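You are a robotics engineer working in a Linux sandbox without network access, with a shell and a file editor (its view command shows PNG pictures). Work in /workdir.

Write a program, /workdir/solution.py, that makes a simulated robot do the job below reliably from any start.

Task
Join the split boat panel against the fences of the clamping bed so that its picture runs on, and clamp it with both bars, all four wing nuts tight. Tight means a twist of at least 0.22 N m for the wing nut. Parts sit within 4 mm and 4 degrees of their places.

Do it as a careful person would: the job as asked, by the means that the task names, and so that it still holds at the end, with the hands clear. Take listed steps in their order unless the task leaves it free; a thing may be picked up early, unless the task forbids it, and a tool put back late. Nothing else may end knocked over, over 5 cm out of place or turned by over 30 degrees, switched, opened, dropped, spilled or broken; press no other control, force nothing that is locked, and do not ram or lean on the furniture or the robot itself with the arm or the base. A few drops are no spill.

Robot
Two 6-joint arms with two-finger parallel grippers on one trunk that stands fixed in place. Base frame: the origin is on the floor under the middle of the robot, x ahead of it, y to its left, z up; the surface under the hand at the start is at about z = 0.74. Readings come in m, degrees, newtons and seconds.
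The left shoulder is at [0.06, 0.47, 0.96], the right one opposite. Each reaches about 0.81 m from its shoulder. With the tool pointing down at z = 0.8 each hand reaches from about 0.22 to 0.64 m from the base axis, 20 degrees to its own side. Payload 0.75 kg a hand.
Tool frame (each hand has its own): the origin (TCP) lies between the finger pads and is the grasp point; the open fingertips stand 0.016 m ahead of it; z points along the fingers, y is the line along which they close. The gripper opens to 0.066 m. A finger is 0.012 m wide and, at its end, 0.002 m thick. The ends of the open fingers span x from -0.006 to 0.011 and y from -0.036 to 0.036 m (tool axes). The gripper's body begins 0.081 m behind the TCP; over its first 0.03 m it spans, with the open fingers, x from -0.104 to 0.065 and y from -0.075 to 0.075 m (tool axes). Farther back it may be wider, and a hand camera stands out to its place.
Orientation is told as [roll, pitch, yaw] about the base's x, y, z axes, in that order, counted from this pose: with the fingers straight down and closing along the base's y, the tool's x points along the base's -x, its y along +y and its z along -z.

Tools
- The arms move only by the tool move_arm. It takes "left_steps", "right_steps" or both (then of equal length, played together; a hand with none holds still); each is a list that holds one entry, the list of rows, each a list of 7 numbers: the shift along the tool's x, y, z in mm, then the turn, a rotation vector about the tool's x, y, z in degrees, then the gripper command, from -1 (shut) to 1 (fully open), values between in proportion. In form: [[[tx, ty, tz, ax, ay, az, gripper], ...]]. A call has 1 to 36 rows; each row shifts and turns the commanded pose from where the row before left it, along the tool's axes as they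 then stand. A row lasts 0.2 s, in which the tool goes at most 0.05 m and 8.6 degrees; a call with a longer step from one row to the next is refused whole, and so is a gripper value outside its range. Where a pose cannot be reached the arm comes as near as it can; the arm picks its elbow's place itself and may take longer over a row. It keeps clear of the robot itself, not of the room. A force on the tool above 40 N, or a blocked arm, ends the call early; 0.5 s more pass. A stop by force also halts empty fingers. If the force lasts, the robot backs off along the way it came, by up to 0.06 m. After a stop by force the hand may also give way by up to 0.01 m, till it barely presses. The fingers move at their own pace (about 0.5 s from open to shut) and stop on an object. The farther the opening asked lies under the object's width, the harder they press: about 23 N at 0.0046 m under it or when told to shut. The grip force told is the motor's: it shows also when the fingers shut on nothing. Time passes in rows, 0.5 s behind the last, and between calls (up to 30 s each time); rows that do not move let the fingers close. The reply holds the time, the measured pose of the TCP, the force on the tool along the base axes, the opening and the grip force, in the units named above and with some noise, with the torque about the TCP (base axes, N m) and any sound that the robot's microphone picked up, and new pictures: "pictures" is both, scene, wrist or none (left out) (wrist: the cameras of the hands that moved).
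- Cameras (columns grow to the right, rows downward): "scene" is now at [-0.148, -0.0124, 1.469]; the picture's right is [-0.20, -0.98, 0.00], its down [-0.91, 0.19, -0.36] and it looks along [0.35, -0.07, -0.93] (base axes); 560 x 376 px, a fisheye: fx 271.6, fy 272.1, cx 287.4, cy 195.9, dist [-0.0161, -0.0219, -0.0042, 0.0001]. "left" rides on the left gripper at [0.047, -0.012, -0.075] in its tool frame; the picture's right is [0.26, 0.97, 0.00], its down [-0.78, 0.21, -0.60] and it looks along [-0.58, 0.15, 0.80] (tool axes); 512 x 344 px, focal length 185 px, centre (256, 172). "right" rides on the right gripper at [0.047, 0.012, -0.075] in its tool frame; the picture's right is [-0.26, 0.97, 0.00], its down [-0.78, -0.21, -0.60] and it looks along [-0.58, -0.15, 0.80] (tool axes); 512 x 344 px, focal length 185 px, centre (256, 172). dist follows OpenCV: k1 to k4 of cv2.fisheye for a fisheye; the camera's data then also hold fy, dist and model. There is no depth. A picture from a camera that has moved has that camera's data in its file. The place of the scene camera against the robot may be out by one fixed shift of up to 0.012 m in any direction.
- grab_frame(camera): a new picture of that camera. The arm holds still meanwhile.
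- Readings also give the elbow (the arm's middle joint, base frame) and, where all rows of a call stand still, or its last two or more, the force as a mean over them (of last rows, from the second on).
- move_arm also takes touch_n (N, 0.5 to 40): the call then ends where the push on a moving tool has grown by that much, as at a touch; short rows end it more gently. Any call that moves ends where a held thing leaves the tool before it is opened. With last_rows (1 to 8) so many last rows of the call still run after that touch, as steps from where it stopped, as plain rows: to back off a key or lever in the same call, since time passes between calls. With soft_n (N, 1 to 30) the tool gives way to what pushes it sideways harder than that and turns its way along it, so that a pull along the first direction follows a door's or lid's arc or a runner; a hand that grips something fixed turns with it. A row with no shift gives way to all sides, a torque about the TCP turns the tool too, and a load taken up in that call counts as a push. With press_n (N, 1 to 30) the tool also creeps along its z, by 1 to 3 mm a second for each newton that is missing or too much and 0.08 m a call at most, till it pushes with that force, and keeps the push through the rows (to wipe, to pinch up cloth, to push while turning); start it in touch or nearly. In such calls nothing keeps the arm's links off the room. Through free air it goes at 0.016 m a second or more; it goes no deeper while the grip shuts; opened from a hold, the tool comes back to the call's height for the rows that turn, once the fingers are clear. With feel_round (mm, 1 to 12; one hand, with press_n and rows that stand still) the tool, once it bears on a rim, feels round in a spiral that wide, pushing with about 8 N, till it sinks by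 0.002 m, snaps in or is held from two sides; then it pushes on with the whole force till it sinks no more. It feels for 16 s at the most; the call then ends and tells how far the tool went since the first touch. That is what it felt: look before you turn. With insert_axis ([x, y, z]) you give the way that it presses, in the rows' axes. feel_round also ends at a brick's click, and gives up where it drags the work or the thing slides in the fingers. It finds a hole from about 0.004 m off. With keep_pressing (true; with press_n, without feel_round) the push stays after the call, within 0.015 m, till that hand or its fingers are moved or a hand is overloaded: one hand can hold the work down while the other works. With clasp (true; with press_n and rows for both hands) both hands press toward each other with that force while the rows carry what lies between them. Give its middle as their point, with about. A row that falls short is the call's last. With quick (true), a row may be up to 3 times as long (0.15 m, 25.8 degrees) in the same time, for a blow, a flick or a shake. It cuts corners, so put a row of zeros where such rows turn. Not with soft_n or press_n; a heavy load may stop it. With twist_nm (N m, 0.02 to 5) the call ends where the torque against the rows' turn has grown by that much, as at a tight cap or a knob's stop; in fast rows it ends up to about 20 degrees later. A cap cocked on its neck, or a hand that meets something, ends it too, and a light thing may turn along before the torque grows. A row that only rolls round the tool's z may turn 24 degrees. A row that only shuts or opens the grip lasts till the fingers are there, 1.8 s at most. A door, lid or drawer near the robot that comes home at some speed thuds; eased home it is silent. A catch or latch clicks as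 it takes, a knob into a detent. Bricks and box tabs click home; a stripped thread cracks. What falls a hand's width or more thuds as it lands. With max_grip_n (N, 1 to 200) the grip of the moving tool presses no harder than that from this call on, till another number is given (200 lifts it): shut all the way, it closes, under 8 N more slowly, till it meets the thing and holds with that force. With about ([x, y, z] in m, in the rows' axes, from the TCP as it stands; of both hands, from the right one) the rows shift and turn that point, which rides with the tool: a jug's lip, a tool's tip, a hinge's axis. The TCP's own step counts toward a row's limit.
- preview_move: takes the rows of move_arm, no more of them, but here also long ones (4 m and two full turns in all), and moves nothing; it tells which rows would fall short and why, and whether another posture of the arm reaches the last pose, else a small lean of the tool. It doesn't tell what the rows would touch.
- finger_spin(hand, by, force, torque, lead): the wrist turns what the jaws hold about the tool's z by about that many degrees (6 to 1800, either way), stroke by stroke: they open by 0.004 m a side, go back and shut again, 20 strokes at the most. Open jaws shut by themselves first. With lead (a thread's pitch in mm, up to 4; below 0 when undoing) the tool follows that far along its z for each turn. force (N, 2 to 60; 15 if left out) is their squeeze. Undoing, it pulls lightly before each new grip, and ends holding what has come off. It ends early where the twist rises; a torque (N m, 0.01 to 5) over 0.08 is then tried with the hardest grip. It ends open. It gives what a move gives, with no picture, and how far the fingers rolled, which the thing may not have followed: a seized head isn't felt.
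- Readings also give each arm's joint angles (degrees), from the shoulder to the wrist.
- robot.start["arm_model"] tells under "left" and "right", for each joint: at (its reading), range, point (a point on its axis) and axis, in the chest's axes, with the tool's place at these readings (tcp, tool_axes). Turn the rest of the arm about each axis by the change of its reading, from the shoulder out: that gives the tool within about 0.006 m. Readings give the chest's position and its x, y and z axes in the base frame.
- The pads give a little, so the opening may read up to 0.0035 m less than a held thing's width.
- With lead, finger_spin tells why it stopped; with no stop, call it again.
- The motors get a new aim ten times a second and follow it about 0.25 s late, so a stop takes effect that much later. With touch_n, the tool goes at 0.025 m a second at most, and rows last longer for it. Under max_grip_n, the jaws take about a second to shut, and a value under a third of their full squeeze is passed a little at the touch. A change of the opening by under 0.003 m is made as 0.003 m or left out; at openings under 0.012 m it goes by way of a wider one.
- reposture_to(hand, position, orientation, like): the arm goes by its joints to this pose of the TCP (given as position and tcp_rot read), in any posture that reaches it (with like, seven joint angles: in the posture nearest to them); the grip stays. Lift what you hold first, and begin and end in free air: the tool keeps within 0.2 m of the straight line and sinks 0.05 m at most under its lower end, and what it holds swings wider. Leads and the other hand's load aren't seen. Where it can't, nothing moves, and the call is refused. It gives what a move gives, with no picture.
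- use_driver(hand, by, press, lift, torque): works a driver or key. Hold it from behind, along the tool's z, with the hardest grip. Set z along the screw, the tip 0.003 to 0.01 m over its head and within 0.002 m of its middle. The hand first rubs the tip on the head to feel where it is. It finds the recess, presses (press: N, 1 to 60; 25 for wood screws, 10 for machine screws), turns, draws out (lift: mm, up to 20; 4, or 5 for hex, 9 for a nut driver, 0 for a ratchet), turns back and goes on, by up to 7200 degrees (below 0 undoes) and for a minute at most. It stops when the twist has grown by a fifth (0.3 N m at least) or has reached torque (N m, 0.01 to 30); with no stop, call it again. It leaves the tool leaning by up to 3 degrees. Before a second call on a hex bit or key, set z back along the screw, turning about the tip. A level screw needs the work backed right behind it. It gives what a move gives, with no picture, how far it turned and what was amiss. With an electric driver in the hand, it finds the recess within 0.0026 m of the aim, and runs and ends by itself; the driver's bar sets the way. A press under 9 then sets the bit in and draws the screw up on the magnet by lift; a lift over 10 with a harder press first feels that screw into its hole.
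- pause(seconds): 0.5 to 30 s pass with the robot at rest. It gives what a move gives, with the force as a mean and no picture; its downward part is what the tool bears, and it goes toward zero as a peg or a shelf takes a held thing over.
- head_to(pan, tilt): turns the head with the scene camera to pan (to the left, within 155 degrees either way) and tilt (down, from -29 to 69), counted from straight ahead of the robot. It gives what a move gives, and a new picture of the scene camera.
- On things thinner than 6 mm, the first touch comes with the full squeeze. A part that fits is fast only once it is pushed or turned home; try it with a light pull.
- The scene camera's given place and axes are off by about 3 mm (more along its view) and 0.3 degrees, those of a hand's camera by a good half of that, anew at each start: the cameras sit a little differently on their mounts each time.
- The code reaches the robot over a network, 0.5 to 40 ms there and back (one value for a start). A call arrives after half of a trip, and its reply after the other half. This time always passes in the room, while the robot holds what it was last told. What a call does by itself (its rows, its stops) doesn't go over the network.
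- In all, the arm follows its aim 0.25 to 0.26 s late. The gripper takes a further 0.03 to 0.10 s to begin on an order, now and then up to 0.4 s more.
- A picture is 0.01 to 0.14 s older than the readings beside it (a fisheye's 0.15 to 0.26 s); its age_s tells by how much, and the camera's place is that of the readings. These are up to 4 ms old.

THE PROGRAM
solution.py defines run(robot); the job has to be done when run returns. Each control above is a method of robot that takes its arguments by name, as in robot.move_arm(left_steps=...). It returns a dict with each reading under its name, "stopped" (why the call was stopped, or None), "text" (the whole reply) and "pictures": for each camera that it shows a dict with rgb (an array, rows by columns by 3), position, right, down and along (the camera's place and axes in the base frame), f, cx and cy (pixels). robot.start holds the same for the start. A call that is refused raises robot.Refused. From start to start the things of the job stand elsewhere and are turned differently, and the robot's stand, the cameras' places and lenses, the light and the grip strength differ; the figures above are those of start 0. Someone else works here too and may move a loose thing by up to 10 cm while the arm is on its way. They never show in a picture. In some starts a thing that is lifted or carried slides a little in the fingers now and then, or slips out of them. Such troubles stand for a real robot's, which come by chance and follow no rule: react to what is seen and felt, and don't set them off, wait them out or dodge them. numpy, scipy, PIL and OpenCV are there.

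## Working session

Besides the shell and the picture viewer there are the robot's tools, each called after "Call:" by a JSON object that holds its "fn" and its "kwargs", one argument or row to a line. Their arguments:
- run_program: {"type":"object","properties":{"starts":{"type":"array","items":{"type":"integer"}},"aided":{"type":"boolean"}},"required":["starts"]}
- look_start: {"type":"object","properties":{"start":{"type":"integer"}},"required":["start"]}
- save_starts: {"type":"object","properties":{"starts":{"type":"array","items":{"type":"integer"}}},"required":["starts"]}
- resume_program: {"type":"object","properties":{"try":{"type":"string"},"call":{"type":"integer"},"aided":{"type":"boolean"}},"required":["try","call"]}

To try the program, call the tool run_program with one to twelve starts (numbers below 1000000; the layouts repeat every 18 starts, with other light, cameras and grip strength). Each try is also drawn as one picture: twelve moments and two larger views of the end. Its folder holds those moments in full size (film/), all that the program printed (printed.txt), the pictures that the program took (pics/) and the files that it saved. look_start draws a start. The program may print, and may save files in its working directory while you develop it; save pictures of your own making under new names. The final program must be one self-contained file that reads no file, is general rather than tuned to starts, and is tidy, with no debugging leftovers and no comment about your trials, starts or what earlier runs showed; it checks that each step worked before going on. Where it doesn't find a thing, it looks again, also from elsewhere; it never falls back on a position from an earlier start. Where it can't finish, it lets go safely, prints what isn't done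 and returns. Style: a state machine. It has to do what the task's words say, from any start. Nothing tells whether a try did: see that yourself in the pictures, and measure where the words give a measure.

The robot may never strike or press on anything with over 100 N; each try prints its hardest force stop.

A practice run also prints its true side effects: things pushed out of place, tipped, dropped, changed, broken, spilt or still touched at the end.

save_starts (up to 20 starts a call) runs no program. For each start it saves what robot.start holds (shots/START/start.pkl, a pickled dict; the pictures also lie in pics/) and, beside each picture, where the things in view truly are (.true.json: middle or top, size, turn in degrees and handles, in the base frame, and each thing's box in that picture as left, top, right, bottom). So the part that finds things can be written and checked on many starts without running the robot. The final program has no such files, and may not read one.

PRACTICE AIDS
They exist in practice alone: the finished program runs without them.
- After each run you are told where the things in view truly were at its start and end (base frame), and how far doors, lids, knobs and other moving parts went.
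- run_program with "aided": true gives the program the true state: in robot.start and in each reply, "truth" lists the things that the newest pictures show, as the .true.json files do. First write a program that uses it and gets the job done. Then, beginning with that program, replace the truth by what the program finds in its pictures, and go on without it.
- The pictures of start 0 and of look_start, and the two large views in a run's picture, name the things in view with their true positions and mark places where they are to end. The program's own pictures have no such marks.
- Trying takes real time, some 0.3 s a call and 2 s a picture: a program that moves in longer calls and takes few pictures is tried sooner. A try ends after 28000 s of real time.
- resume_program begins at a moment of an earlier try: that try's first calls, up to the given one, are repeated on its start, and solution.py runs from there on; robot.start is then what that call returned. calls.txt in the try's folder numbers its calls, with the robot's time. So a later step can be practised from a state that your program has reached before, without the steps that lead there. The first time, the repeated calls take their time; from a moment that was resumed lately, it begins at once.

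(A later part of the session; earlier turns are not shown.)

View /workdir/v/a.png

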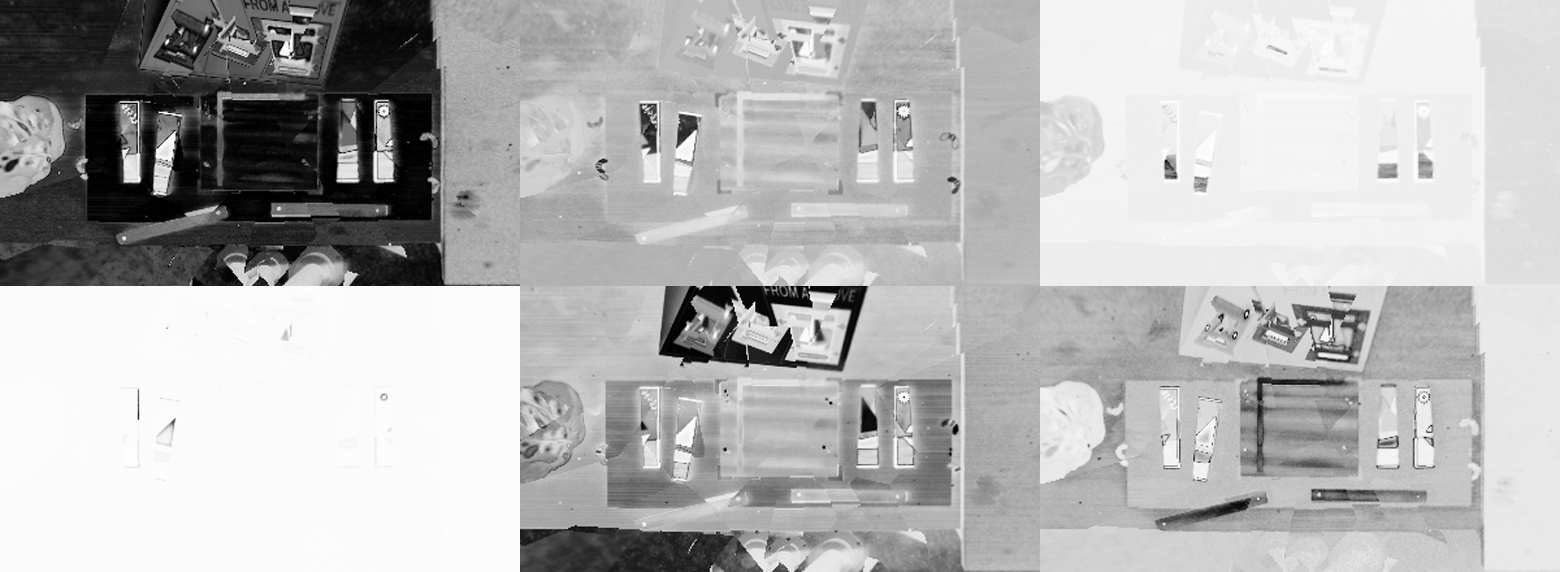

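```bash
cd /workdir; wc -l src/*.py dev/*.py solution.py; cat src/00_head.py src/10_solids.py src/20_things.py
```

```text
   104 src/00_head.py
   124 src/10_solids.py
   140 src/20_things.py
   151 src/30_vision.py
    47 src/32_search.py
   136 src/34_find.py
   220 src/40_arm.py
   174 src/50_cell.py
    60 dev/base.py
    23 dev/dbg.py
    29 dev/e1.py
     8 dev/ed.py
    11 dev/f1.py
    25 dev/f2.py
    13 dev/f3.py
    21 dev/f4.py
    17 dev/g1.py
     8 dev/g2.py
    17 dev/g3.py
    34 dev/g4.py
    79 dev/geo.py
    40 dev/geo2.py
    26 dev/kin.py
    16 dev/mont.py
    14 dev/n1.py
    29 dev/n2.py
    27 dev/rec.py
    10 dev/s1.py
    14 dev/s2.py
    16 dev/s3.py
    87 dev/sfm.py
  1096 dev/sol.py
    21 dev/t1.py
    13 dev/t10.py
     9 dev/t11.py
     8 dev/t2.py
    32 dev/t3.py
    25 dev/t4.py
    20 dev/t5.py
     9 dev/t6.py
    21 dev/t7.py
    13 dev/t8.py
     9 dev/t9.py
    34 solution.py
  3030 total
"""Join the split boat panel on the clamping bed and clamp it with two bars and four wing nuts.

The program is a state machine (class Job).  Beneath it lie models of the things, a fit of those
models to camera pictures, and a layer that plans and plays moves of the two soft arms.
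Poses are 4 x 4 matrices in the bed's frame, in metres; the drawings of the things are in mm.
"""
import functools
import itertools
from dataclasses import dataclass, field

import cv2
import numpy as np
from scipy.optimize import least_squares
from scipy.spatial.transform import Rotation

MM = 0.001
DEG = np.pi / 180
X, Y, Z = np.eye(3)
ORIGIN = np.eye(4)


# ------------------------------------------------------------------------------------ geometry

def shift(x=0.0, y=0.0, z=0.0):
    pose = np.eye(4)
    pose[:3, 3] = x, y, z
    return pose


def turn(axis, angle):
    """The pose that turns about the x, y or z axis (0, 1, 2)."""
    i, j = (axis + 1) % 3, (axis + 2) % 3
    pose = np.eye(4)
    pose[i, i] = pose[j, j] = np.cos(angle)
    pose[j, i] = np.sin(angle)
    pose[i, j] = -pose[j, i]
    return pose


def level(x, y, z, yaw):
    return shift(x, y, z) @ turn(2, yaw)


def to_pose(six):
    """The pose of a shift and a rotation vector."""
    pose = shift(*six[:3])
    pose[:3, :3] = cv2.Rodrigues(np.array(six[3:], float))[0]
    return pose


def to_six(pose):
    return np.r_[pose[:3, 3], Rotation.from_matrix(pose[:3, :3]).as_rotvec()]


def inverse(pose):
    back = np.eye(4)
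    back[:3, :3] = pose[:3, :3].T
    back[:3, 3] = -pose[:3, :3].T @ pose[:3, 3]
    return back


def carry(pose, points):
    return np.asarray(points) @ pose[:3, :3].T + pose[:3, 3]


def frame(axes, origin):
    """The pose with the given (nearly orthogonal) axes and origin."""
    u, _, v = np.linalg.svd(np.array(axes, float).T)
    pose = shift(*origin)
    pose[:3, :3] = u @ v
    return pose


def apart(a, b):
    """Distance and angle between two poses."""
    cosine = (np.sum(a[:3, :3] * b[:3, :3]) - 1) / 2
    return np.linalg.norm(a[:3, 3] - b[:3, 3]), np.arccos(np.clip(cosine, -1, 1))


def blend(a, b, part):
    return a @ to_pose(to_six(inverse(a) @ b) * part)


def unit(vectors):
    return vectors / (np.linalg.norm(vectors, axis=-1, keepdims=True) + 1e-12)


def wrap(angle, period=2 * np.pi):
    return (angle + period / 2) % period - period / 2


def heading(vector):
    return np.arctan2(vector[1], vector[0])


def box(x0, x1, y0, y1):
    return [(x0, y0), (x1, y0), (x1, y1), (x0, y1)]


def ring(x, y, radius, corners=16):
    angles = np.arange(corners) * 2 * np.pi / corners
    return np.c_[x + radius * np.cos(angles), y + radius * np.sin(angles)]


# -------------------------------------------------------------------------------------- solids

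PLAIN_CUES = np.array([[1, 0, 0], [0, 1, 1.8], [0, 0, 1]], np.float32)


def slab(outline, low, high, upper=None):
    """The corners of a body between two levels, from outlines in mm."""
    return [np.c_[shape, np.full(len(shape), z)] * MM
            for shape, z in ((outline, low), (outline if upper is None else upper, high))]


class Solid:
    """A convex body between two rings of corners.  `paint` may colour its two end faces."""

    def __init__(self, rings, top=(0, 0, 0), side=(0, 0, 0), smooth=False, paint=None):
        self.rings = lower, upper = np.array(rings)
        self.corners = np.r_[lower, upper]
        self.middle = self.corners.mean(0)
        self.radius = np.linalg.norm(self.corners - self.middle, axis=1).max()
        lower_next, upper_next = np.roll(self.rings, -1, 1)
        normals = np.r_[np.cross(upper_next - lower, upper - lower_next),
                        [np.cross(upper, upper_next).sum(0), np.cross(lower_next, lower).sum(0)]]
        self.normals = unit(normals) * np.sign(normals[-2] @ (upper[0] - self.middle))
        self.offsets = (self.corners @ self.normals.T).max(0)
        self.top, self.side, self.paint = np.array(top, float), np.array(side, float), paint
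        self.edges, count = [], len(lower)
        for i in range(count):
            j = (i + 1) % count
            self.edges += [(upper[i], upper[j], self.normals[[i, count]], False),
                           (lower[i], lower[j], self.normals[[i, count + 1]], False),
                           (lower[j], upper[j], self.normals[[i, j]], smooth)]

    def hit(self, origin, rays):
        """Distance along each ray (inf where it misses) and the face that it enters by."""
        slope = rays @ self.normals.T
        reach = (self.offsets - self.normals @ origin) / np.where(slope == 0, 1e-12, slope)
        entry = np.where(slope < 0, reach, 0)
        near = entry.max(1)
        met = (near > 0) & (near < np.where(slope < 0, np.inf, reach).min(1))
        return np.where(met, near, np.inf), entry.argmax(1)

    def gap(self, points):
        """A lower bound of each point's distance from the solid; negative inside."""
        return (points @ self.normals.T - self.offsets).max(-1)

    def skin(self, spacing):
        """Points spread over the surface."""
        def between(a, b):
            return np.linspace(a, b, 2 + int(np.linalg.norm(b - a, axis=-1).max() / spacing))

        lower, upper = self.rings
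        loops = [*between(lower, upper), *between(lower, lower.mean(0))[1:], *between(upper, upper.mean(0))[1:]]
        points = np.concatenate([between(a, b) for loop in loops for a, b in zip(loop, np.roll(loop, -1, 0))])
        points = np.r_[self.corners, points]
        return points[np.unique(np.round(points / (0.7 * spacing)), axis=0, return_index=True)[1]]


class Model:
    """A rigid thing: convex solids, and points along its edges and its painted lines.

    `cues` mixes the three tones into the channels in which the thing's edges are looked for.
    """

    def __init__(self, solids, lines=(), spacing=1.0, mesh=6.0, cues=None):
        self.solids, self.mesh, self.cues = solids, mesh, PLAIN_CUES if cues is None else cues
        edges = [edge for solid in solids for edge in solid.edges]
        for line, z, normal in lines:
            corners = np.c_[line, np.full(len(line), z)] * MM
            edges += [(a, b, np.array([normal, normal]), False) for a, b in zip(corners, corners[1:])]
        counts = [max(1, round(np.linalg.norm(b - a) / (spacing * MM))) for a, b, _, _ in edges]
        parts = np.concatenate([(np.arange(n) + 0.5) / n for n in counts])[:, None]
        start, end, self.faces, self.smooth = (np.repeat(np.array(c), counts, 0) for c in zip(*edges))
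        self.points = start + (end - start) * parts
        self.tangents = unit(end - start)
        self.steps = np.linalg.norm(end - start, axis=1) / np.repeat(counts, counts)
        self.ranks = np.arange(len(parts)) * 0.618034 % 1
        self.corners = np.concatenate([solid.corners for solid in solids])
        self.low, self.high = self.corners.min(0), self.corners.max(0)

    def skin(self):
        return np.concatenate([solid.skin(self.mesh * MM) for solid in self.solids])

    def gap(self, points):
        return np.min([solid.gap(points) for solid in self.solids], 0)


def clearance(points, placed, enough=30 * MM):
    """How near points come to a list of (model, pose); gaps over `enough` are not told apart."""
    least = enough
    for model, pose in placed:
        local = carry(inverse(pose), points)
        local = local[((local > model.low - least) & (local < model.high + least)).all(1)]
        if len(local):
            least = min(least, model.gap(local).min())
    return least


def cast(placed, origin, rays):
    """Follow unit rays into a list of (model, pose): distance, colour and which one each meets."""
    depth = np.full(len(rays), np.inf)
    colour = np.tile(np.array(TABLE_WOOD, float), (len(rays), 1))
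    which = np.full(len(rays), -1)
    for number, (model, pose) in enumerate(placed):
        start, local = carry(inverse(pose), origin), rays @ pose[:3, :3]
        for solid in model.solids:
            toward = solid.middle - start
            least = np.sum(toward ** 2) - solid.radius ** 2
            tried = np.flatnonzero(local @ toward > (np.sqrt(least) if least > 0 else -np.inf))
            if not len(tried):
                continue
            reach, face = solid.hit(start, local[tried])
            nearer = reach < depth[tried]
            met, reach, face = tried[nearer], reach[nearer], face[nearer]
            depth[met], which[met] = reach, number
            light = np.clip(solid.normals @ pose[2, :3], 0, 1)[face, None]
            colour[met] = solid.side + (solid.top - solid.side) * light
            ends = face >= len(solid.normals) - 2
            if solid.paint and ends.any():
                spots = (start + local[met[ends]] * reach[ends, None]) / MM
                colour[met[ends]] = solid.paint(spots, colour[met[ends]])
    return depth, colour, which


# -------------------------------------------------------------------------------------- things
# The bed's frame lies under its middle, on the work board; x points away from the robot.
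# Every loose thing has its frame at its middle, a wing nut at the middle of its bearing face.

TABLE_WOOD = (140, 98, 52)
BOARD_GREY = (112, 100, 84)
BED_WOOD, BED_SIDE = (180, 132, 85), (85, 58, 32)
DARK_WOOD, DARK_SIDE = (112, 76, 58), (48, 30, 20)
BAR_WOOD, HOLE_BLACK = (116, 84, 70), (22, 15, 12)
BLOCK_WOOD, BLOCK_SIDE = (185, 155, 105), (90, 72, 45)
STEEL = (105, 88, 72)
BRASS, BRASS_SIDE, BRASS_HOLE = (145, 108, 42), (108, 78, 28), (55, 40, 15)
SKY, SEA, HULL = (215, 170, 85), (58, 102, 150), (150, 72, 36)
SAIL_RED, SAIL_WHITE, LEAF = (175, 52, 34), (210, 210, 206), (120, 122, 62)
BORDER, CUT_FACE = (145, 52, 45), (82, 66, 38)

BOARD_DROP = 12          # the work board's thickness
BED_TOP, FENCE_TOP, STUD_TOP = 20, 27, 69
STUDS = [(55, 115), (55, -115), (-55, 115), (-55, -115)]
THICK = 20               # pieces and bars
BAR_WIDTH, BAR_LENGTH, HOLE_RADIUS = 26, 266, 4.8

# The panel as it lies against the fences: the cuts' y at its near and far ends, and its picture.
PIECE_NAMES = ('sun piece', 'red sail piece', 'white sail piece', 'sprig piece')
CUTS = [(85, 85), (37.3, 51), (5.5, -3.5), (-44, -35.5), (-83, -83)]
PANEL_X = 1.2
PICTURE = [
    (SEA, [(-26, 86), (-21, 45), (-18.5, 35), (-26, 4), (-28, -3), (-33, -52), (-29, -86), (-96, -86), (-96, 86)]),
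    (HULL, [(-25, 63), (-25, 43), (-30, 2), (-20, -41), (-15.5, -63), (-50, -38), (-50, 41)]),
    (SAIL_RED, [(-12, 59), (-14.5, 6.5), (59, 6)]),
    (SAIL_WHITE, [(-14.5, -3.5), (71, -3.5), (-5, -55.5)]),
    (SAIL_RED, ring(68, 63, 12.5)),
    (LEAF, [(86, -40), (86, -52), (44, -77), (36, -70), (38, -62), (68, -43)]),
    (BORDER, box(89.5, 93.5, -81, 83)), (BORDER, box(-93.5, -89.5, -81, 83)),
    (BORDER, box(-93, 93, 79, 83)), (BORDER, box(-93, 93, -81, -77)),
]


def paint_panel(grain=4):
    """A function that gives the picture's colour at points of the panel."""
    canvas = np.full((200 * grain, 200 * grain, 3), SKY, np.uint8)
    for colour, outline in PICTURE:
        corners = (np.array(outline, float)[:, ::-1] + 100) * grain - 0.5
        cv2.fillPoly(canvas, [np.round(corners * 16).astype(np.int32)], colour, shift=4)
    return lambda x, y: canvas[((x + 100) * grain).astype(int), ((y + 100) * grain).astype(int)]


def make_piece(left, right, picture=paint_panel()):
    """The model of the strip between two cuts, and its place on the bed."""
    middle = (sum(left) + sum(right)) / 4
    outline = np.array([(-95, left[0]), (-95, right[0]), (95, right[1]), (95, left[1])]) - (0, middle)

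    def paint(spots, colour):
        return np.where(spots[:, 2:] > 0, picture(spots[:, 0], spots[:, 1] + middle), colour)

    solid = Solid(slab(outline, -THICK / 2, THICK / 2), (165, 135, 80), CUT_FACE, paint=paint)
    lines = []
    for _, shape in PICTURE[:5]:
        for a, b in zip(shape, np.roll(shape, -1, 0)):
            line = np.linspace(a, b, 2 + int(np.linalg.norm(b - a))) - (0, middle)
            line = line[solid.gap(np.c_[line, np.zeros(len(line))] * MM) < -2 * MM]
            if len(line) > 1:
                lines.append((line[[0, -1]], THICK / 2, Z))
    return Model([solid], lines), shift(PANEL_X * MM, middle * MM, (BED_TOP + THICK / 2) * MM)


def make_bar():
    def paint(spots, colour):
        return np.where(np.hypot(np.abs(spots[:, :1]) - 115, spots[:, 1:2]) < HOLE_RADIUS, HOLE_BLACK, colour)

    outline = box(-BAR_LENGTH / 2, BAR_LENGTH / 2, -BAR_WIDTH / 2, BAR_WIDTH / 2)
    rims = [(ring(x, 0, HOLE_RADIUS, 24)[np.arange(25) % 24], side * THICK / 2, side * Z)
            for x in (-115, 115) for side in (-1, 1)]
    return Model([Solid(slab(outline, -THICK / 2, THICK / 2), BAR_WOOD, DARK_SIDE, paint=paint)], rims,
                 cues=np.diag(np.float32([0.6, 1, 1])))


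def make_nut():
    def paint(spots, colour):
        return np.where(np.hypot(spots[:, :1], spots[:, 1:2]) < 4, BRASS_HOLE, colour)

    wing = np.array([(8, 1.6), (13, 3.2), (21, 12.4), (21, 24), (14, 24), (7.4, 12)])
    solids = [Solid(slab(ring(0, 0, 9.3, 20), 0, 11), BRASS, BRASS_SIDE, smooth=True, paint=paint)]
    solids += [Solid(carry(turn(0, np.pi / 2), slab(wing * (side, 1), -2.1, 2.1)), BRASS, BRASS_SIDE)
               for side in (-1, 1)]
    rims = [(ring(0, 0, 4, 16)[np.arange(17) % 16], z, normal) for z, normal in ((0, -Z), (11, Z))]
    return Model(solids, rims, spacing=0.5, mesh=4, cues=np.diag(np.float32([0.3, 0.2, 1.3])))


def make_bed():
    solids = [Solid(slab(box(-110, 110, -135, 135), 0, BED_TOP), BED_WOOD, BED_SIDE),
              Solid(slab(box(-100, 96.4, 85.2, 97.2), BED_TOP, FENCE_TOP), DARK_WOOD, DARK_SIDE),
              Solid(slab(box(96.4, 108.6, -104.4, 97.2), BED_TOP, FENCE_TOP), DARK_WOOD, DARK_SIDE)]
    solids += [Solid(slab(ring(x, y, 3.9, 12), BED_TOP, STUD_TOP), STEEL, STEEL, smooth=True) for x, y in STUDS]
    return Model(solids, spacing=2)


def make_board():
    solids = [Solid(slab(box(-180, 120, -400, 400), -BOARD_DROP, 0), BOARD_GREY, (55, 48, 40))]
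    for x, y in itertools.product((-1, 1), repeat=2):
        solids += [Solid(slab(box(110.5 * x, 121 * x, 111.5 * y, 146.3 * y), 0, 7), BLOCK_WOOD, BLOCK_SIDE),
                   Solid(slab(box(86 * x, 110.5 * x, 135.5 * y, 146.3 * y), 0, 7), BLOCK_WOOD, BLOCK_SIDE)]
    return Model(solids, spacing=2)


def make_finger(side):
    """A finger in the tool's frame, with the gripper shut."""
    def section(x0, x1, y0, y1):
        return box(x0, x1, y0 * side, y1 * side)

    levels = [(15.5, section(-1, 9, 0, 2)), (-33, section(-21, 16, 4, 23)), (-43, section(-24, 18, 5, 24)),
              (-50, section(-22, 29, 6, 24)), (-58, section(-20, 29, 6, 24)), (-66, section(-18, 22, 7, 24))]
    return Model([Solid(slab(back, low, high, front)) for (high, front), (low, back) in zip(levels, levels[1:])])


def make_palm():
    """The rest of the hand in the tool's frame: rail, the two cameras and the wrist."""
    return Model([Solid(slab(box(-27, 27, -72, 72), -108, -79)),
                  Solid(slab(box(27, 68, -24, 24), -98, -71)),
                  Solid(slab(box(-95, -27, -23, 23), -135, -96, box(-104, -60, -23, 23))),
                  Solid(slab(box(-30, 30, -30, 30), -220, -108))], spacing=50, mesh=12)


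def make_surrounds():
    """The table, and room left for what stands on it behind the board and to its left."""
    return Model([Solid(slab(box(-900, 900, -900, 900), -99, -BOARD_DROP)),
                  Solid(slab(box(135, 420, -290, 330), -BOARD_DROP, 260, box(215, 420, -290, 330))),
                  Solid(slab(box(-120, 130, 447, 680), -BOARD_DROP, 130, box(-50, 80, 490, 620)))], spacing=500)


PIECES = {name: make_piece(*cuts) for name, cuts in zip(PIECE_NAMES, zip(CUTS, CUTS[1:]))}
BAR, NUT, BED, BOARD = make_bar(), make_nut(), make_bed(), make_board()
BENCH = Model(BED.solids + BOARD.solids, spacing=2)
FINGERS, PALM = {side: make_finger(side) for side in (-1, 1)}, make_palm()
NUT_MIDDLE = np.array([0, 0, 9.5]) * MM
FOREARM = Model([Solid(slab(box(-35, 35, -35, 35), 0, 300))], spacing=50, mesh=25)
SURROUNDS = make_surrounds()
UNSEEN = Model([Solid(slab(box(-260, 220, -520, 520), 0, 75))], spacing=500)     # room for parts not yet found
```

```bash
cd /workdir; cat src/30_vision.py src/32_search.py src/34_find.py
```

```text
# -------------------------------------------------------------------------------------- vision

TONE_DOUBT = np.array([0.4, 0.11, 0.1], np.float32)


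class View:
    """A picture with its camera's pose.  `free` marks the pixels that the fingers leave free."""

    def __init__(self, picture):
        self.rgb = np.asarray(picture['rgb'])
        self.pose = frame([picture['right'], picture['down'], picture['along']], picture['position'])
        self.focal = np.array([picture['f'], picture.get('fy', picture['f'])])
        self.centre = np.array([picture['cx'], picture['cy']])
        self.fisheye = picture.get('dist')
        self.free = np.ones(self.rgb.shape[:2], bool)
        self.blurred, self.tint = {}, np.zeros(3, np.float32)

    def pixels(self, local):
        """Where points given in the camera's frame show."""
        flat = local[..., :2] / np.maximum(local[..., 2:], 1e-3)
        if self.fisheye is not None:
            radius = np.linalg.norm(flat, axis=-1, keepdims=True) + 1e-9
            angle = np.arctan(radius)
            flat = flat / radius * angle * np.polyval(np.r_[np.flip(self.fisheye), 1], angle ** 2)
        return flat * self.focal + self.centre

    def project(self, points):
        return self.pixels(carry(inverse(self.pose), points))

    def rays(self, pixels):
        flat = (pixels.reshape(-1, 2) - self.centre) / self.focal
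        return unit(np.c_[flat, np.ones(len(flat))]) @ self.pose[:3, :3].T

    def shows(self, pixels):
        height, width = self.free.shape
        column, row = np.moveaxis(np.clip(pixels, -1, width).astype(int), -1, 0)
        inside = (column > 0) & (column < width - 1) & (row > 0) & (row < height - 1)
        return inside & self.free[row * inside, column * inside]

    def sample(self, pixels, blur=0.0):
        """The colours at a table of pixels."""
        if blur not in self.blurred:
            image = self.rgb.astype(np.float32)
            self.blurred[blur] = cv2.GaussianBlur(image, (0, 0), blur) if blur else image
        where = np.clip(pixels - 0.5, -9, 999).astype(np.float32)
        return cv2.remap(self.blurred[blur], where[..., 0], where[..., 1], cv2.INTER_LINEAR)

    def tones(self, pixels, blur=0.6):
        """The tones at a table of pixels, without the picture's own light and colour cast."""
        return tone(self.sample(pixels, blur)) - self.tint


def tone(colours):
    """Brightness, redness and yellowness, on a scale on which light and colour cast only add.

    The yellowness is nil for grey and for plain wood, high for brass and low for the dark bars.
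    """
    logs = np.log(colours + 14.0)
    return logs @ np.array([[1 / 3, 1.2, -1.66], [1 / 3, -1.2, 2.66], [1 / 3, 0, -1]], logs.dtype)


@dataclass
class Edges:
    """Points on a model's edges, and the lines in one picture on which they were seen."""
    points: np.ndarray
    pixels: np.ndarray
    normals: np.ndarray
    quality: np.ndarray

    def misfit(self, view, relative):
        """Each point's distance in pixels from its line, and how that changes with the model's pose."""
        local = carry(relative, self.points)
        error = np.sum((view.pixels(local) - self.pixels) * self.normals, 1)
        pull = np.c_[self.normals, -np.sum(self.normals * local[:, :2], 1) / local[:, 2]]
        pull = pull * (view.focal[0] / local[:, 2:]) @ relative[:3, :3]
        return error, np.c_[pull, np.cross(self.points, pull)]


def find_edges(view, model, pose, others, scale, reach=6):
    """Look for a model's edges within reach * scale pixels of where they should show.

    The colours across each edge are worked out from the models and slid along the picture's.
    """
    origin = view.pose[:3, 3]
    points = carry(pose, model.points)
    sight = points - origin
    facing = np.einsum('nkj,nj->nk', model.faces, unit(sight) @ pose[:3, :3]) < 0
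    pixels = view.project(points)
    along = view.project(points + model.tangents @ pose[:3, :3].T * model.steps[:, None]) - pixels
    wanted = facing.any(1) & ~(model.smooth & facing.all(1)) & (sight @ view.pose[:3, 2] > 0.02)
    wanted &= view.shows(pixels) & (model.ranks < np.linalg.norm(along, axis=1) / (2.5 * scale))
    placed = [(model, pose), *others]
    kept = np.flatnonzero(wanted)
    kept = kept[cast(placed, origin, unit(sight[kept]))[0] > np.linalg.norm(sight[kept], axis=1) - 1.5 * MM]
    along = unit(along[kept])
    normals = along[:, ::-1] * (-1, 1)

    def across(count):
        steps = (np.arange(count) - (count - 1) / 2) * 0.5 * scale
        return pixels[kept, None] + steps[:, None] * normals[:, None]

    clear = view.shows(across(14)[:, [0, -1]]).all(1)
    kept, along, normals = kept[clear], along[clear], normals[clear]
    if not len(kept):
        return Edges(np.zeros((0, 3)), np.zeros((0, 2)), np.zeros((0, 2)), np.zeros(0))
    drawn = cast(placed, origin, view.rays(across(20)))[1].reshape(len(kept), 20, 3)
    drawn = np.diff(tone(cv2.GaussianBlur(drawn, (7, 1), 1.5)) @ model.cues, axis=1)[:, 2:-2]
    line = across(16 + 4 * reach)
    blur = 0.55 * scale
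    seen = sum(view.sample(line + k * scale * along[:, None], blur) for k in (-1, 0, 1)) / 3
    seen = np.lib.stride_tricks.sliding_window_view(np.diff(tone(seen) @ model.cues, axis=1), 15, axis=1)
    window = np.hanning(19)[2:-2]
    strength = np.einsum('nkc,nkc,k->n', drawn, drawn, window)
    match = np.einsum('nkc,nsck,k->ns', drawn, seen, window)
    match /= np.sqrt((strength[:, None] + 1e-3) * (np.einsum('nsck,nsck,k->ns', seen, seen, window) + 1e-3))
    slides = np.arange(-2 * reach, 2 * reach + 1)
    best = np.clip((match - 0.15 * (slides / (2 * reach)) ** 2).argmax(1), 1, 4 * reach - 1)
    before, peak, after = (match[np.arange(len(kept)), best + k] for k in (-1, 0, 1))
    slide = slides[best] + np.clip(0.5 * (before - after) / np.minimum(before - 2 * peak + after, -1e-6), -1, 1)
    plain = strength > 2e-3
    return Edges(model.points[kept][plain], (pixels[kept] + normals * (0.5 * scale * slide)[:, None])[plain],
                 normals[plain], np.clip((peak[plain] - 0.45) / 0.35, 0, 1))


@dataclass
class Fit:
    """A fitted pose, the share and number of edge points that bear it out, and its information."""
    pose: np.ndarray
    share: float
    count: float
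    information: np.ndarray


def fit_pose(views, model, guess, spread, others=(), scales=(2, 1, 1)):
    """Fit a model's pose to pictures.  `spread` is the guess's doubt along the model's six axes."""
    pose, prior = guess, np.diag(1 / np.square(spread))
    for number, scale in enumerate(scales):
        reach = 6 if number < len(scales) - 1 else 3
        found = [(view, find_edges(view, model, pose, others, scale, reach)) for view in views]
        quality = np.concatenate([edges.quality for _, edges in found])
        for tolerance in np.array([4, 3, 2, 1.5, 1, 0.7, 0.7]) * scale:
            parts = [edges.misfit(view, inverse(view.pose) @ pose) for view, edges in found]
            error, slope = (np.concatenate(part) for part in zip(*parts))
            weight = quality / (1 + (error / tolerance) ** 2) ** 2
            information = slope.T @ (slope * weight[:, None]) / (1.5 * scale) ** 2
            pull = slope.T @ (error * weight) / (1.5 * scale) ** 2 + prior @ to_six(inverse(guess) @ pose)
            pose = pose @ to_pose(-np.linalg.solve(information + prior, pull))
    count = np.sum(quality * (np.abs(error) < 1.2 * scales[-1]))
    return Fit(pose, count / max(len(error), 1), count, information)


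class Chart:
    """A level plane as pictures show it from above, in cells laid out along a frame's x and y."""

    def __init__(self, views, plane, reach, cell):
        self.plane, self.cell = plane, cell
        self.spots = np.stack(np.meshgrid(*(np.arange(-r, r, cell) for r in reach), [0], indexing='ij'), -1)[:, :, 0]
        self.points = carry(plane, self.spots)
        self.tones = np.zeros(self.points.shape, np.float32)
        self.best = np.zeros(self.points.shape[:2])
        for view in views:
            sight = self.points - view.pose[:3, 3]
            pixels = view.project(self.points)
            worth = -sight[..., 2] / np.sum(sight ** 2, -1) * view.shows(pixels) * (sight @ view.pose[:3, 2] > 0.02)
            better = worth > self.best
            self.best[better] = worth[better]
            self.tones[better] = view.tones(pixels)[better]

    def unlike(self, tones):
        """How little each cell looks like a colour, from 0 to 1."""
        distance = np.sum(((self.tones - tones) / TONE_DOUBT) ** 2, -1)
        return (distance / (distance + 4)).astype(np.float32)

    def match(self, model, stance, ground, yaws, count):
        """The best places of a model against the costs of what else may lie there: (score, pose)."""
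        half = int(np.linalg.norm(carry(stance, model.corners)[:, :2], axis=1).max() / self.cell) + 1
        steps = np.arange(-half, half + 1) * self.cell
        below = np.stack(np.meshgrid(steps, steps, [-9.0], indexing='ij'), -1).reshape(-1, 3)
        _, colours, which = cast([(model, stance)], 9 * Z, unit(below))
        kinds, kind = np.unique(colours.round(), axis=0, return_inverse=True)
        kind = np.where(which < 0, -1, kind.ravel()).reshape(len(steps), -1)
        area = np.sum(kind >= 0)
        layers = [((kind == k).astype(np.float32) / area, (ground - self.unlike(tone(colour))) * (self.best > 0))
                  for k, colour in enumerate(kinds) if np.sum(kind == k) > 0.02 * area]
        scores = []
        for yaw in yaws:
            turning = cv2.getRotationMatrix2D((half, half), yaw / DEG, 1)
            scores.append(sum(cv2.filter2D(gain, -1, cv2.warpAffine(shape, turning, shape.shape),
                                           borderType=cv2.BORDER_CONSTANT) for shape, gain in layers))
        scores, found = np.array(scores), []
        for _ in range(count):
            k, i, j = np.unravel_index(scores.argmax(), scores.shape)
            found.append((scores[k, i, j], self.plane @ level(*self.spots[i, j], yaws[k])))
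            near = np.linalg.norm(self.spots - self.spots[i, j], axis=-1) < 0.45 * half * self.cell
            scores[np.abs(wrap(yaws - yaws[k]))[:, None, None] < np.where(near, 40 * DEG, 0)] = -1
        return found


SEARCHED = (0.33, 0.6)      # how far from the bed's middle things are looked for
SCATTER = np.r_[np.eye(3), -np.eye(3)] * 12 * MM


def brassiness(tones):
    """How much tones look like brass, from 0 to 1."""
    return np.clip((tones[..., 2] - 0.08) / 0.12, 0, 1) * np.clip((tones[..., 1] + 0.12) / 0.08, 0, 1)


class Patch:
    """A small window of a picture, square to the line of sight to a point: where it shows brass."""
    CELL, HALF = 2 * MM, 18

    def __init__(self, view, point, others):
        self.eye = view.pose[:3, 3]
        sight = unit(point - self.eye)
        across = unit(np.cross(sight, view.pose[:3, 1]))
        self.axes = np.array([across, np.cross(sight, across)])
        self.grid = np.stack(np.meshgrid(*[np.arange(-self.HALF, self.HALF + 1)] * 2, indexing='ij'), -1)
        points = point + self.grid @ self.axes * self.CELL
        pixels = view.project(points)
        depth, behind, _ = cast(others, self.eye, unit(points - self.eye).reshape(-1, 3))
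        vague = (brassiness(tone(behind)) > 0.5) | (depth < np.linalg.norm(point - self.eye) - 25 * MM)
        self.shown = view.shows(pixels) & ~vague.reshape(pixels.shape[:2])
        self.brass = brassiness(view.tones(pixels)) * self.shown
        self.point = point

    def blob(self):
        """Keep the blob nearest the middle; the point of the window at its centre."""
        count, labels = cv2.connectedComponents(cv2.dilate(np.uint8(self.brass > 0.5), np.ones((2, 2), np.uint8)))
        nearness = np.bincount(labels.ravel(), (self.brass * np.exp(-np.sum(self.grid ** 2, -1) / 100)).ravel())
        self.brass = self.brass * (labels == 1 + nearness[1:].argmax()) if count > 1 else self.brass
        return self.point + np.tensordot(self.brass, self.grid) / (self.brass.sum() + 1e-6) @ self.axes * self.CELL

    def overlap(self, points):
        """For each cloud of points, the intersection over union of its outline with the brass."""
        size = 2 * self.HALF + 1
        cells = np.clip(np.round((points - self.point) @ self.axes.T / self.CELL).astype(int) + self.HALF, 0, size - 1)
        drawn = np.zeros((len(points), size, size), bool)
        drawn[np.arange(len(points))[:, None], cells[..., 0], cells[..., 1]] = True
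        both = np.tensordot(drawn, self.brass)
        return both / (np.sum(drawn & self.shown, (1, 2)) + self.brass.sum() - both + 1e-6)


@functools.cache
def nut_attitudes():
    """Attitudes of a nut about its middle, spread evenly, and a cloud of points inside it in each."""
    grid = np.stack(np.meshgrid(*(np.arange(a, b, 1.4 * MM) for a, b in zip(NUT.low, NUT.high))), -1).reshape(-1, 3)
    gaps = NUT.gap(grid)
    cloud = grid[(gaps < -0.6 * MM) & (gaps > -2 * MM)] - NUT_MIDDLE
    poses = [turn(2, yaw) @ turn(0, tilt * DEG) @ turn(2, spin * DEG)
             for tilt in range(0, 181, 18) for spin in range(0, 180, 18)
             for yaw in np.linspace(0, 2 * np.pi, 1 + int(20 * np.sin(tilt * DEG)), endpoint=False)]
    return np.array(poses), np.array([carry(pose, cloud) for pose in poses], np.float32)


def facing_views(views, points, most=3):
    """The nearest pictures that show most of these points, newest first among equals."""
    def shown(view):
        ahead = (points - view.pose[:3, 3]) @ view.pose[:3, 2] > 0.02
        return np.mean(view.shows(view.project(points)) & ahead)

    worth = [shown(view) ** 3 / np.linalg.norm(view.pose[:3, 3] - points.mean(0)) for view in views]
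    return [views[k] for k in np.argsort(worth)[::-1][:most] if worth[k] > 0.4]


def nut_spots(views, others):
    """Points at which the pictures show a blob of brass, the most likely first."""
    spots = []
    for view in views:
        chart = Chart([view], shift(z=6 * MM), SEARCHED, 2.5 * MM)
        brass = np.float32(brassiness(chart.tones) * (chart.best > 0))
        score = cv2.GaussianBlur(brass, (0, 0), 3.5) - cv2.blur(brass, (31, 31))
        peaks = (score == cv2.dilate(score, np.ones((13, 13), np.uint8))) & (score > 0.17)
        for point, worth in zip(chart.points[peaks], score[peaks] * chart.best[peaks]):
            _, behind, _ = cast(others, view.pose[:3, 3], unit(point - view.pose[:3, 3] + SCATTER))
            if brassiness(tone(behind)).mean() < 0.3 and SURROUNDS.gap(point + 20 * MM * Z) > 0:
                spots.append((worth, point))
    found = []
    for _, point in sorted(spots, key=lambda spot: -spot[0]):
        if all(np.linalg.norm(point - other) > 25 * MM for other in found):
            found.append(point)
    return found


def fit_nut(views, point, others):
    """The pose of a nut that lies near a point, whatever its attitude; None if there is none."""
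    views = facing_views(views, point + SCATTER)
    if not views:
        return None
    for _ in range(2):
        patches = [Patch(view, point, others) for view in views]
        matrix, target = np.diag([0.01, 0.01, 0.1]), np.r_[0.01 * point[:2], 0.1 * 6 * MM]
        for patch in patches:
            middle = patch.blob()
            across = patch.axes.T @ patch.axes * min(1, patch.brass.sum() / 60)
            matrix, target = matrix + across, target + across @ middle
        point = np.linalg.solve(matrix, target)
    attitudes, clouds = nut_attitudes()
    scores = np.mean([patch.overlap(clouds + np.float32(point)) for patch in patches], 0)
    best = None
    for _ in range(4):
        k = scores.argmax()
        scores[np.sum(attitudes[:, :3, :3] * attitudes[k, :3, :3], (1, 2)) > 2.7] = 0
        fit = fit_pose(views, NUT, shift(*point) @ attitudes[k] @ shift(*-NUT_MIDDLE),
                       [4 * MM] * 3 + [0.25] * 3, others, (1.4, 1, 1))
        cloud = carry(fit.pose, clouds[0] + NUT_MIDDLE)
        fit.likeness = np.mean([patch.overlap(cloud[None]) for patch in patches])
        fit.rest = clearance(carry(fit.pose, NUT.skin), [*others, (SURROUNDS, ORIGIN)])
        fit.worth = fit.share + fit.likeness - abs(fit.rest) / (30 * MM)
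        best = fit if best is None or fit.worth > best.worth else best
    return best


def fit_long(views, model, stances, others, count=4):
    """Fits of a piece or a bar at the places where it may lie, the most likely first."""
    chart = Chart(views, shift(z=17 * MM), SEARCHED, 3 * MM)
    ground = np.min([chart.unlike(tone(np.float32(colour))) for colour in (BOARD_GREY, TABLE_WOOD, BED_WOOD)], 0)
    for other, pose in others[1:]:
        ground[other.gap(carry(inverse(pose), chart.points)) < 0] = 0
    fits = []
    for stance in stances:
        yaws = np.arange(0, 180 if model is BAR else 360, 6) * DEG
        for score, place in chart.match(model, stance, np.minimum(ground, 0.8), yaws, count):
            guess = place @ stance
            guess[2, 3] = 9 * MM
            near = facing_views(views, carry(guess, model.skin[::20]), 4)
            if near and score > 0.08:
                fit = fit_pose(near, model, guess, [8 * MM] * 3 + [0.25, 0.05, 0.08], others, (3, 2, 1, 1))
                fit.likeness = score
                fit.rest = clearance(carry(fit.pose, model.skin), [*others, (SURROUNDS, ORIGIN)])
                fit.worth = fit.share + fit.likeness - abs(fit.rest) / (30 * MM)
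                fits.append(fit)
    return sorted(fits, key=lambda fit: -fit.worth)
```

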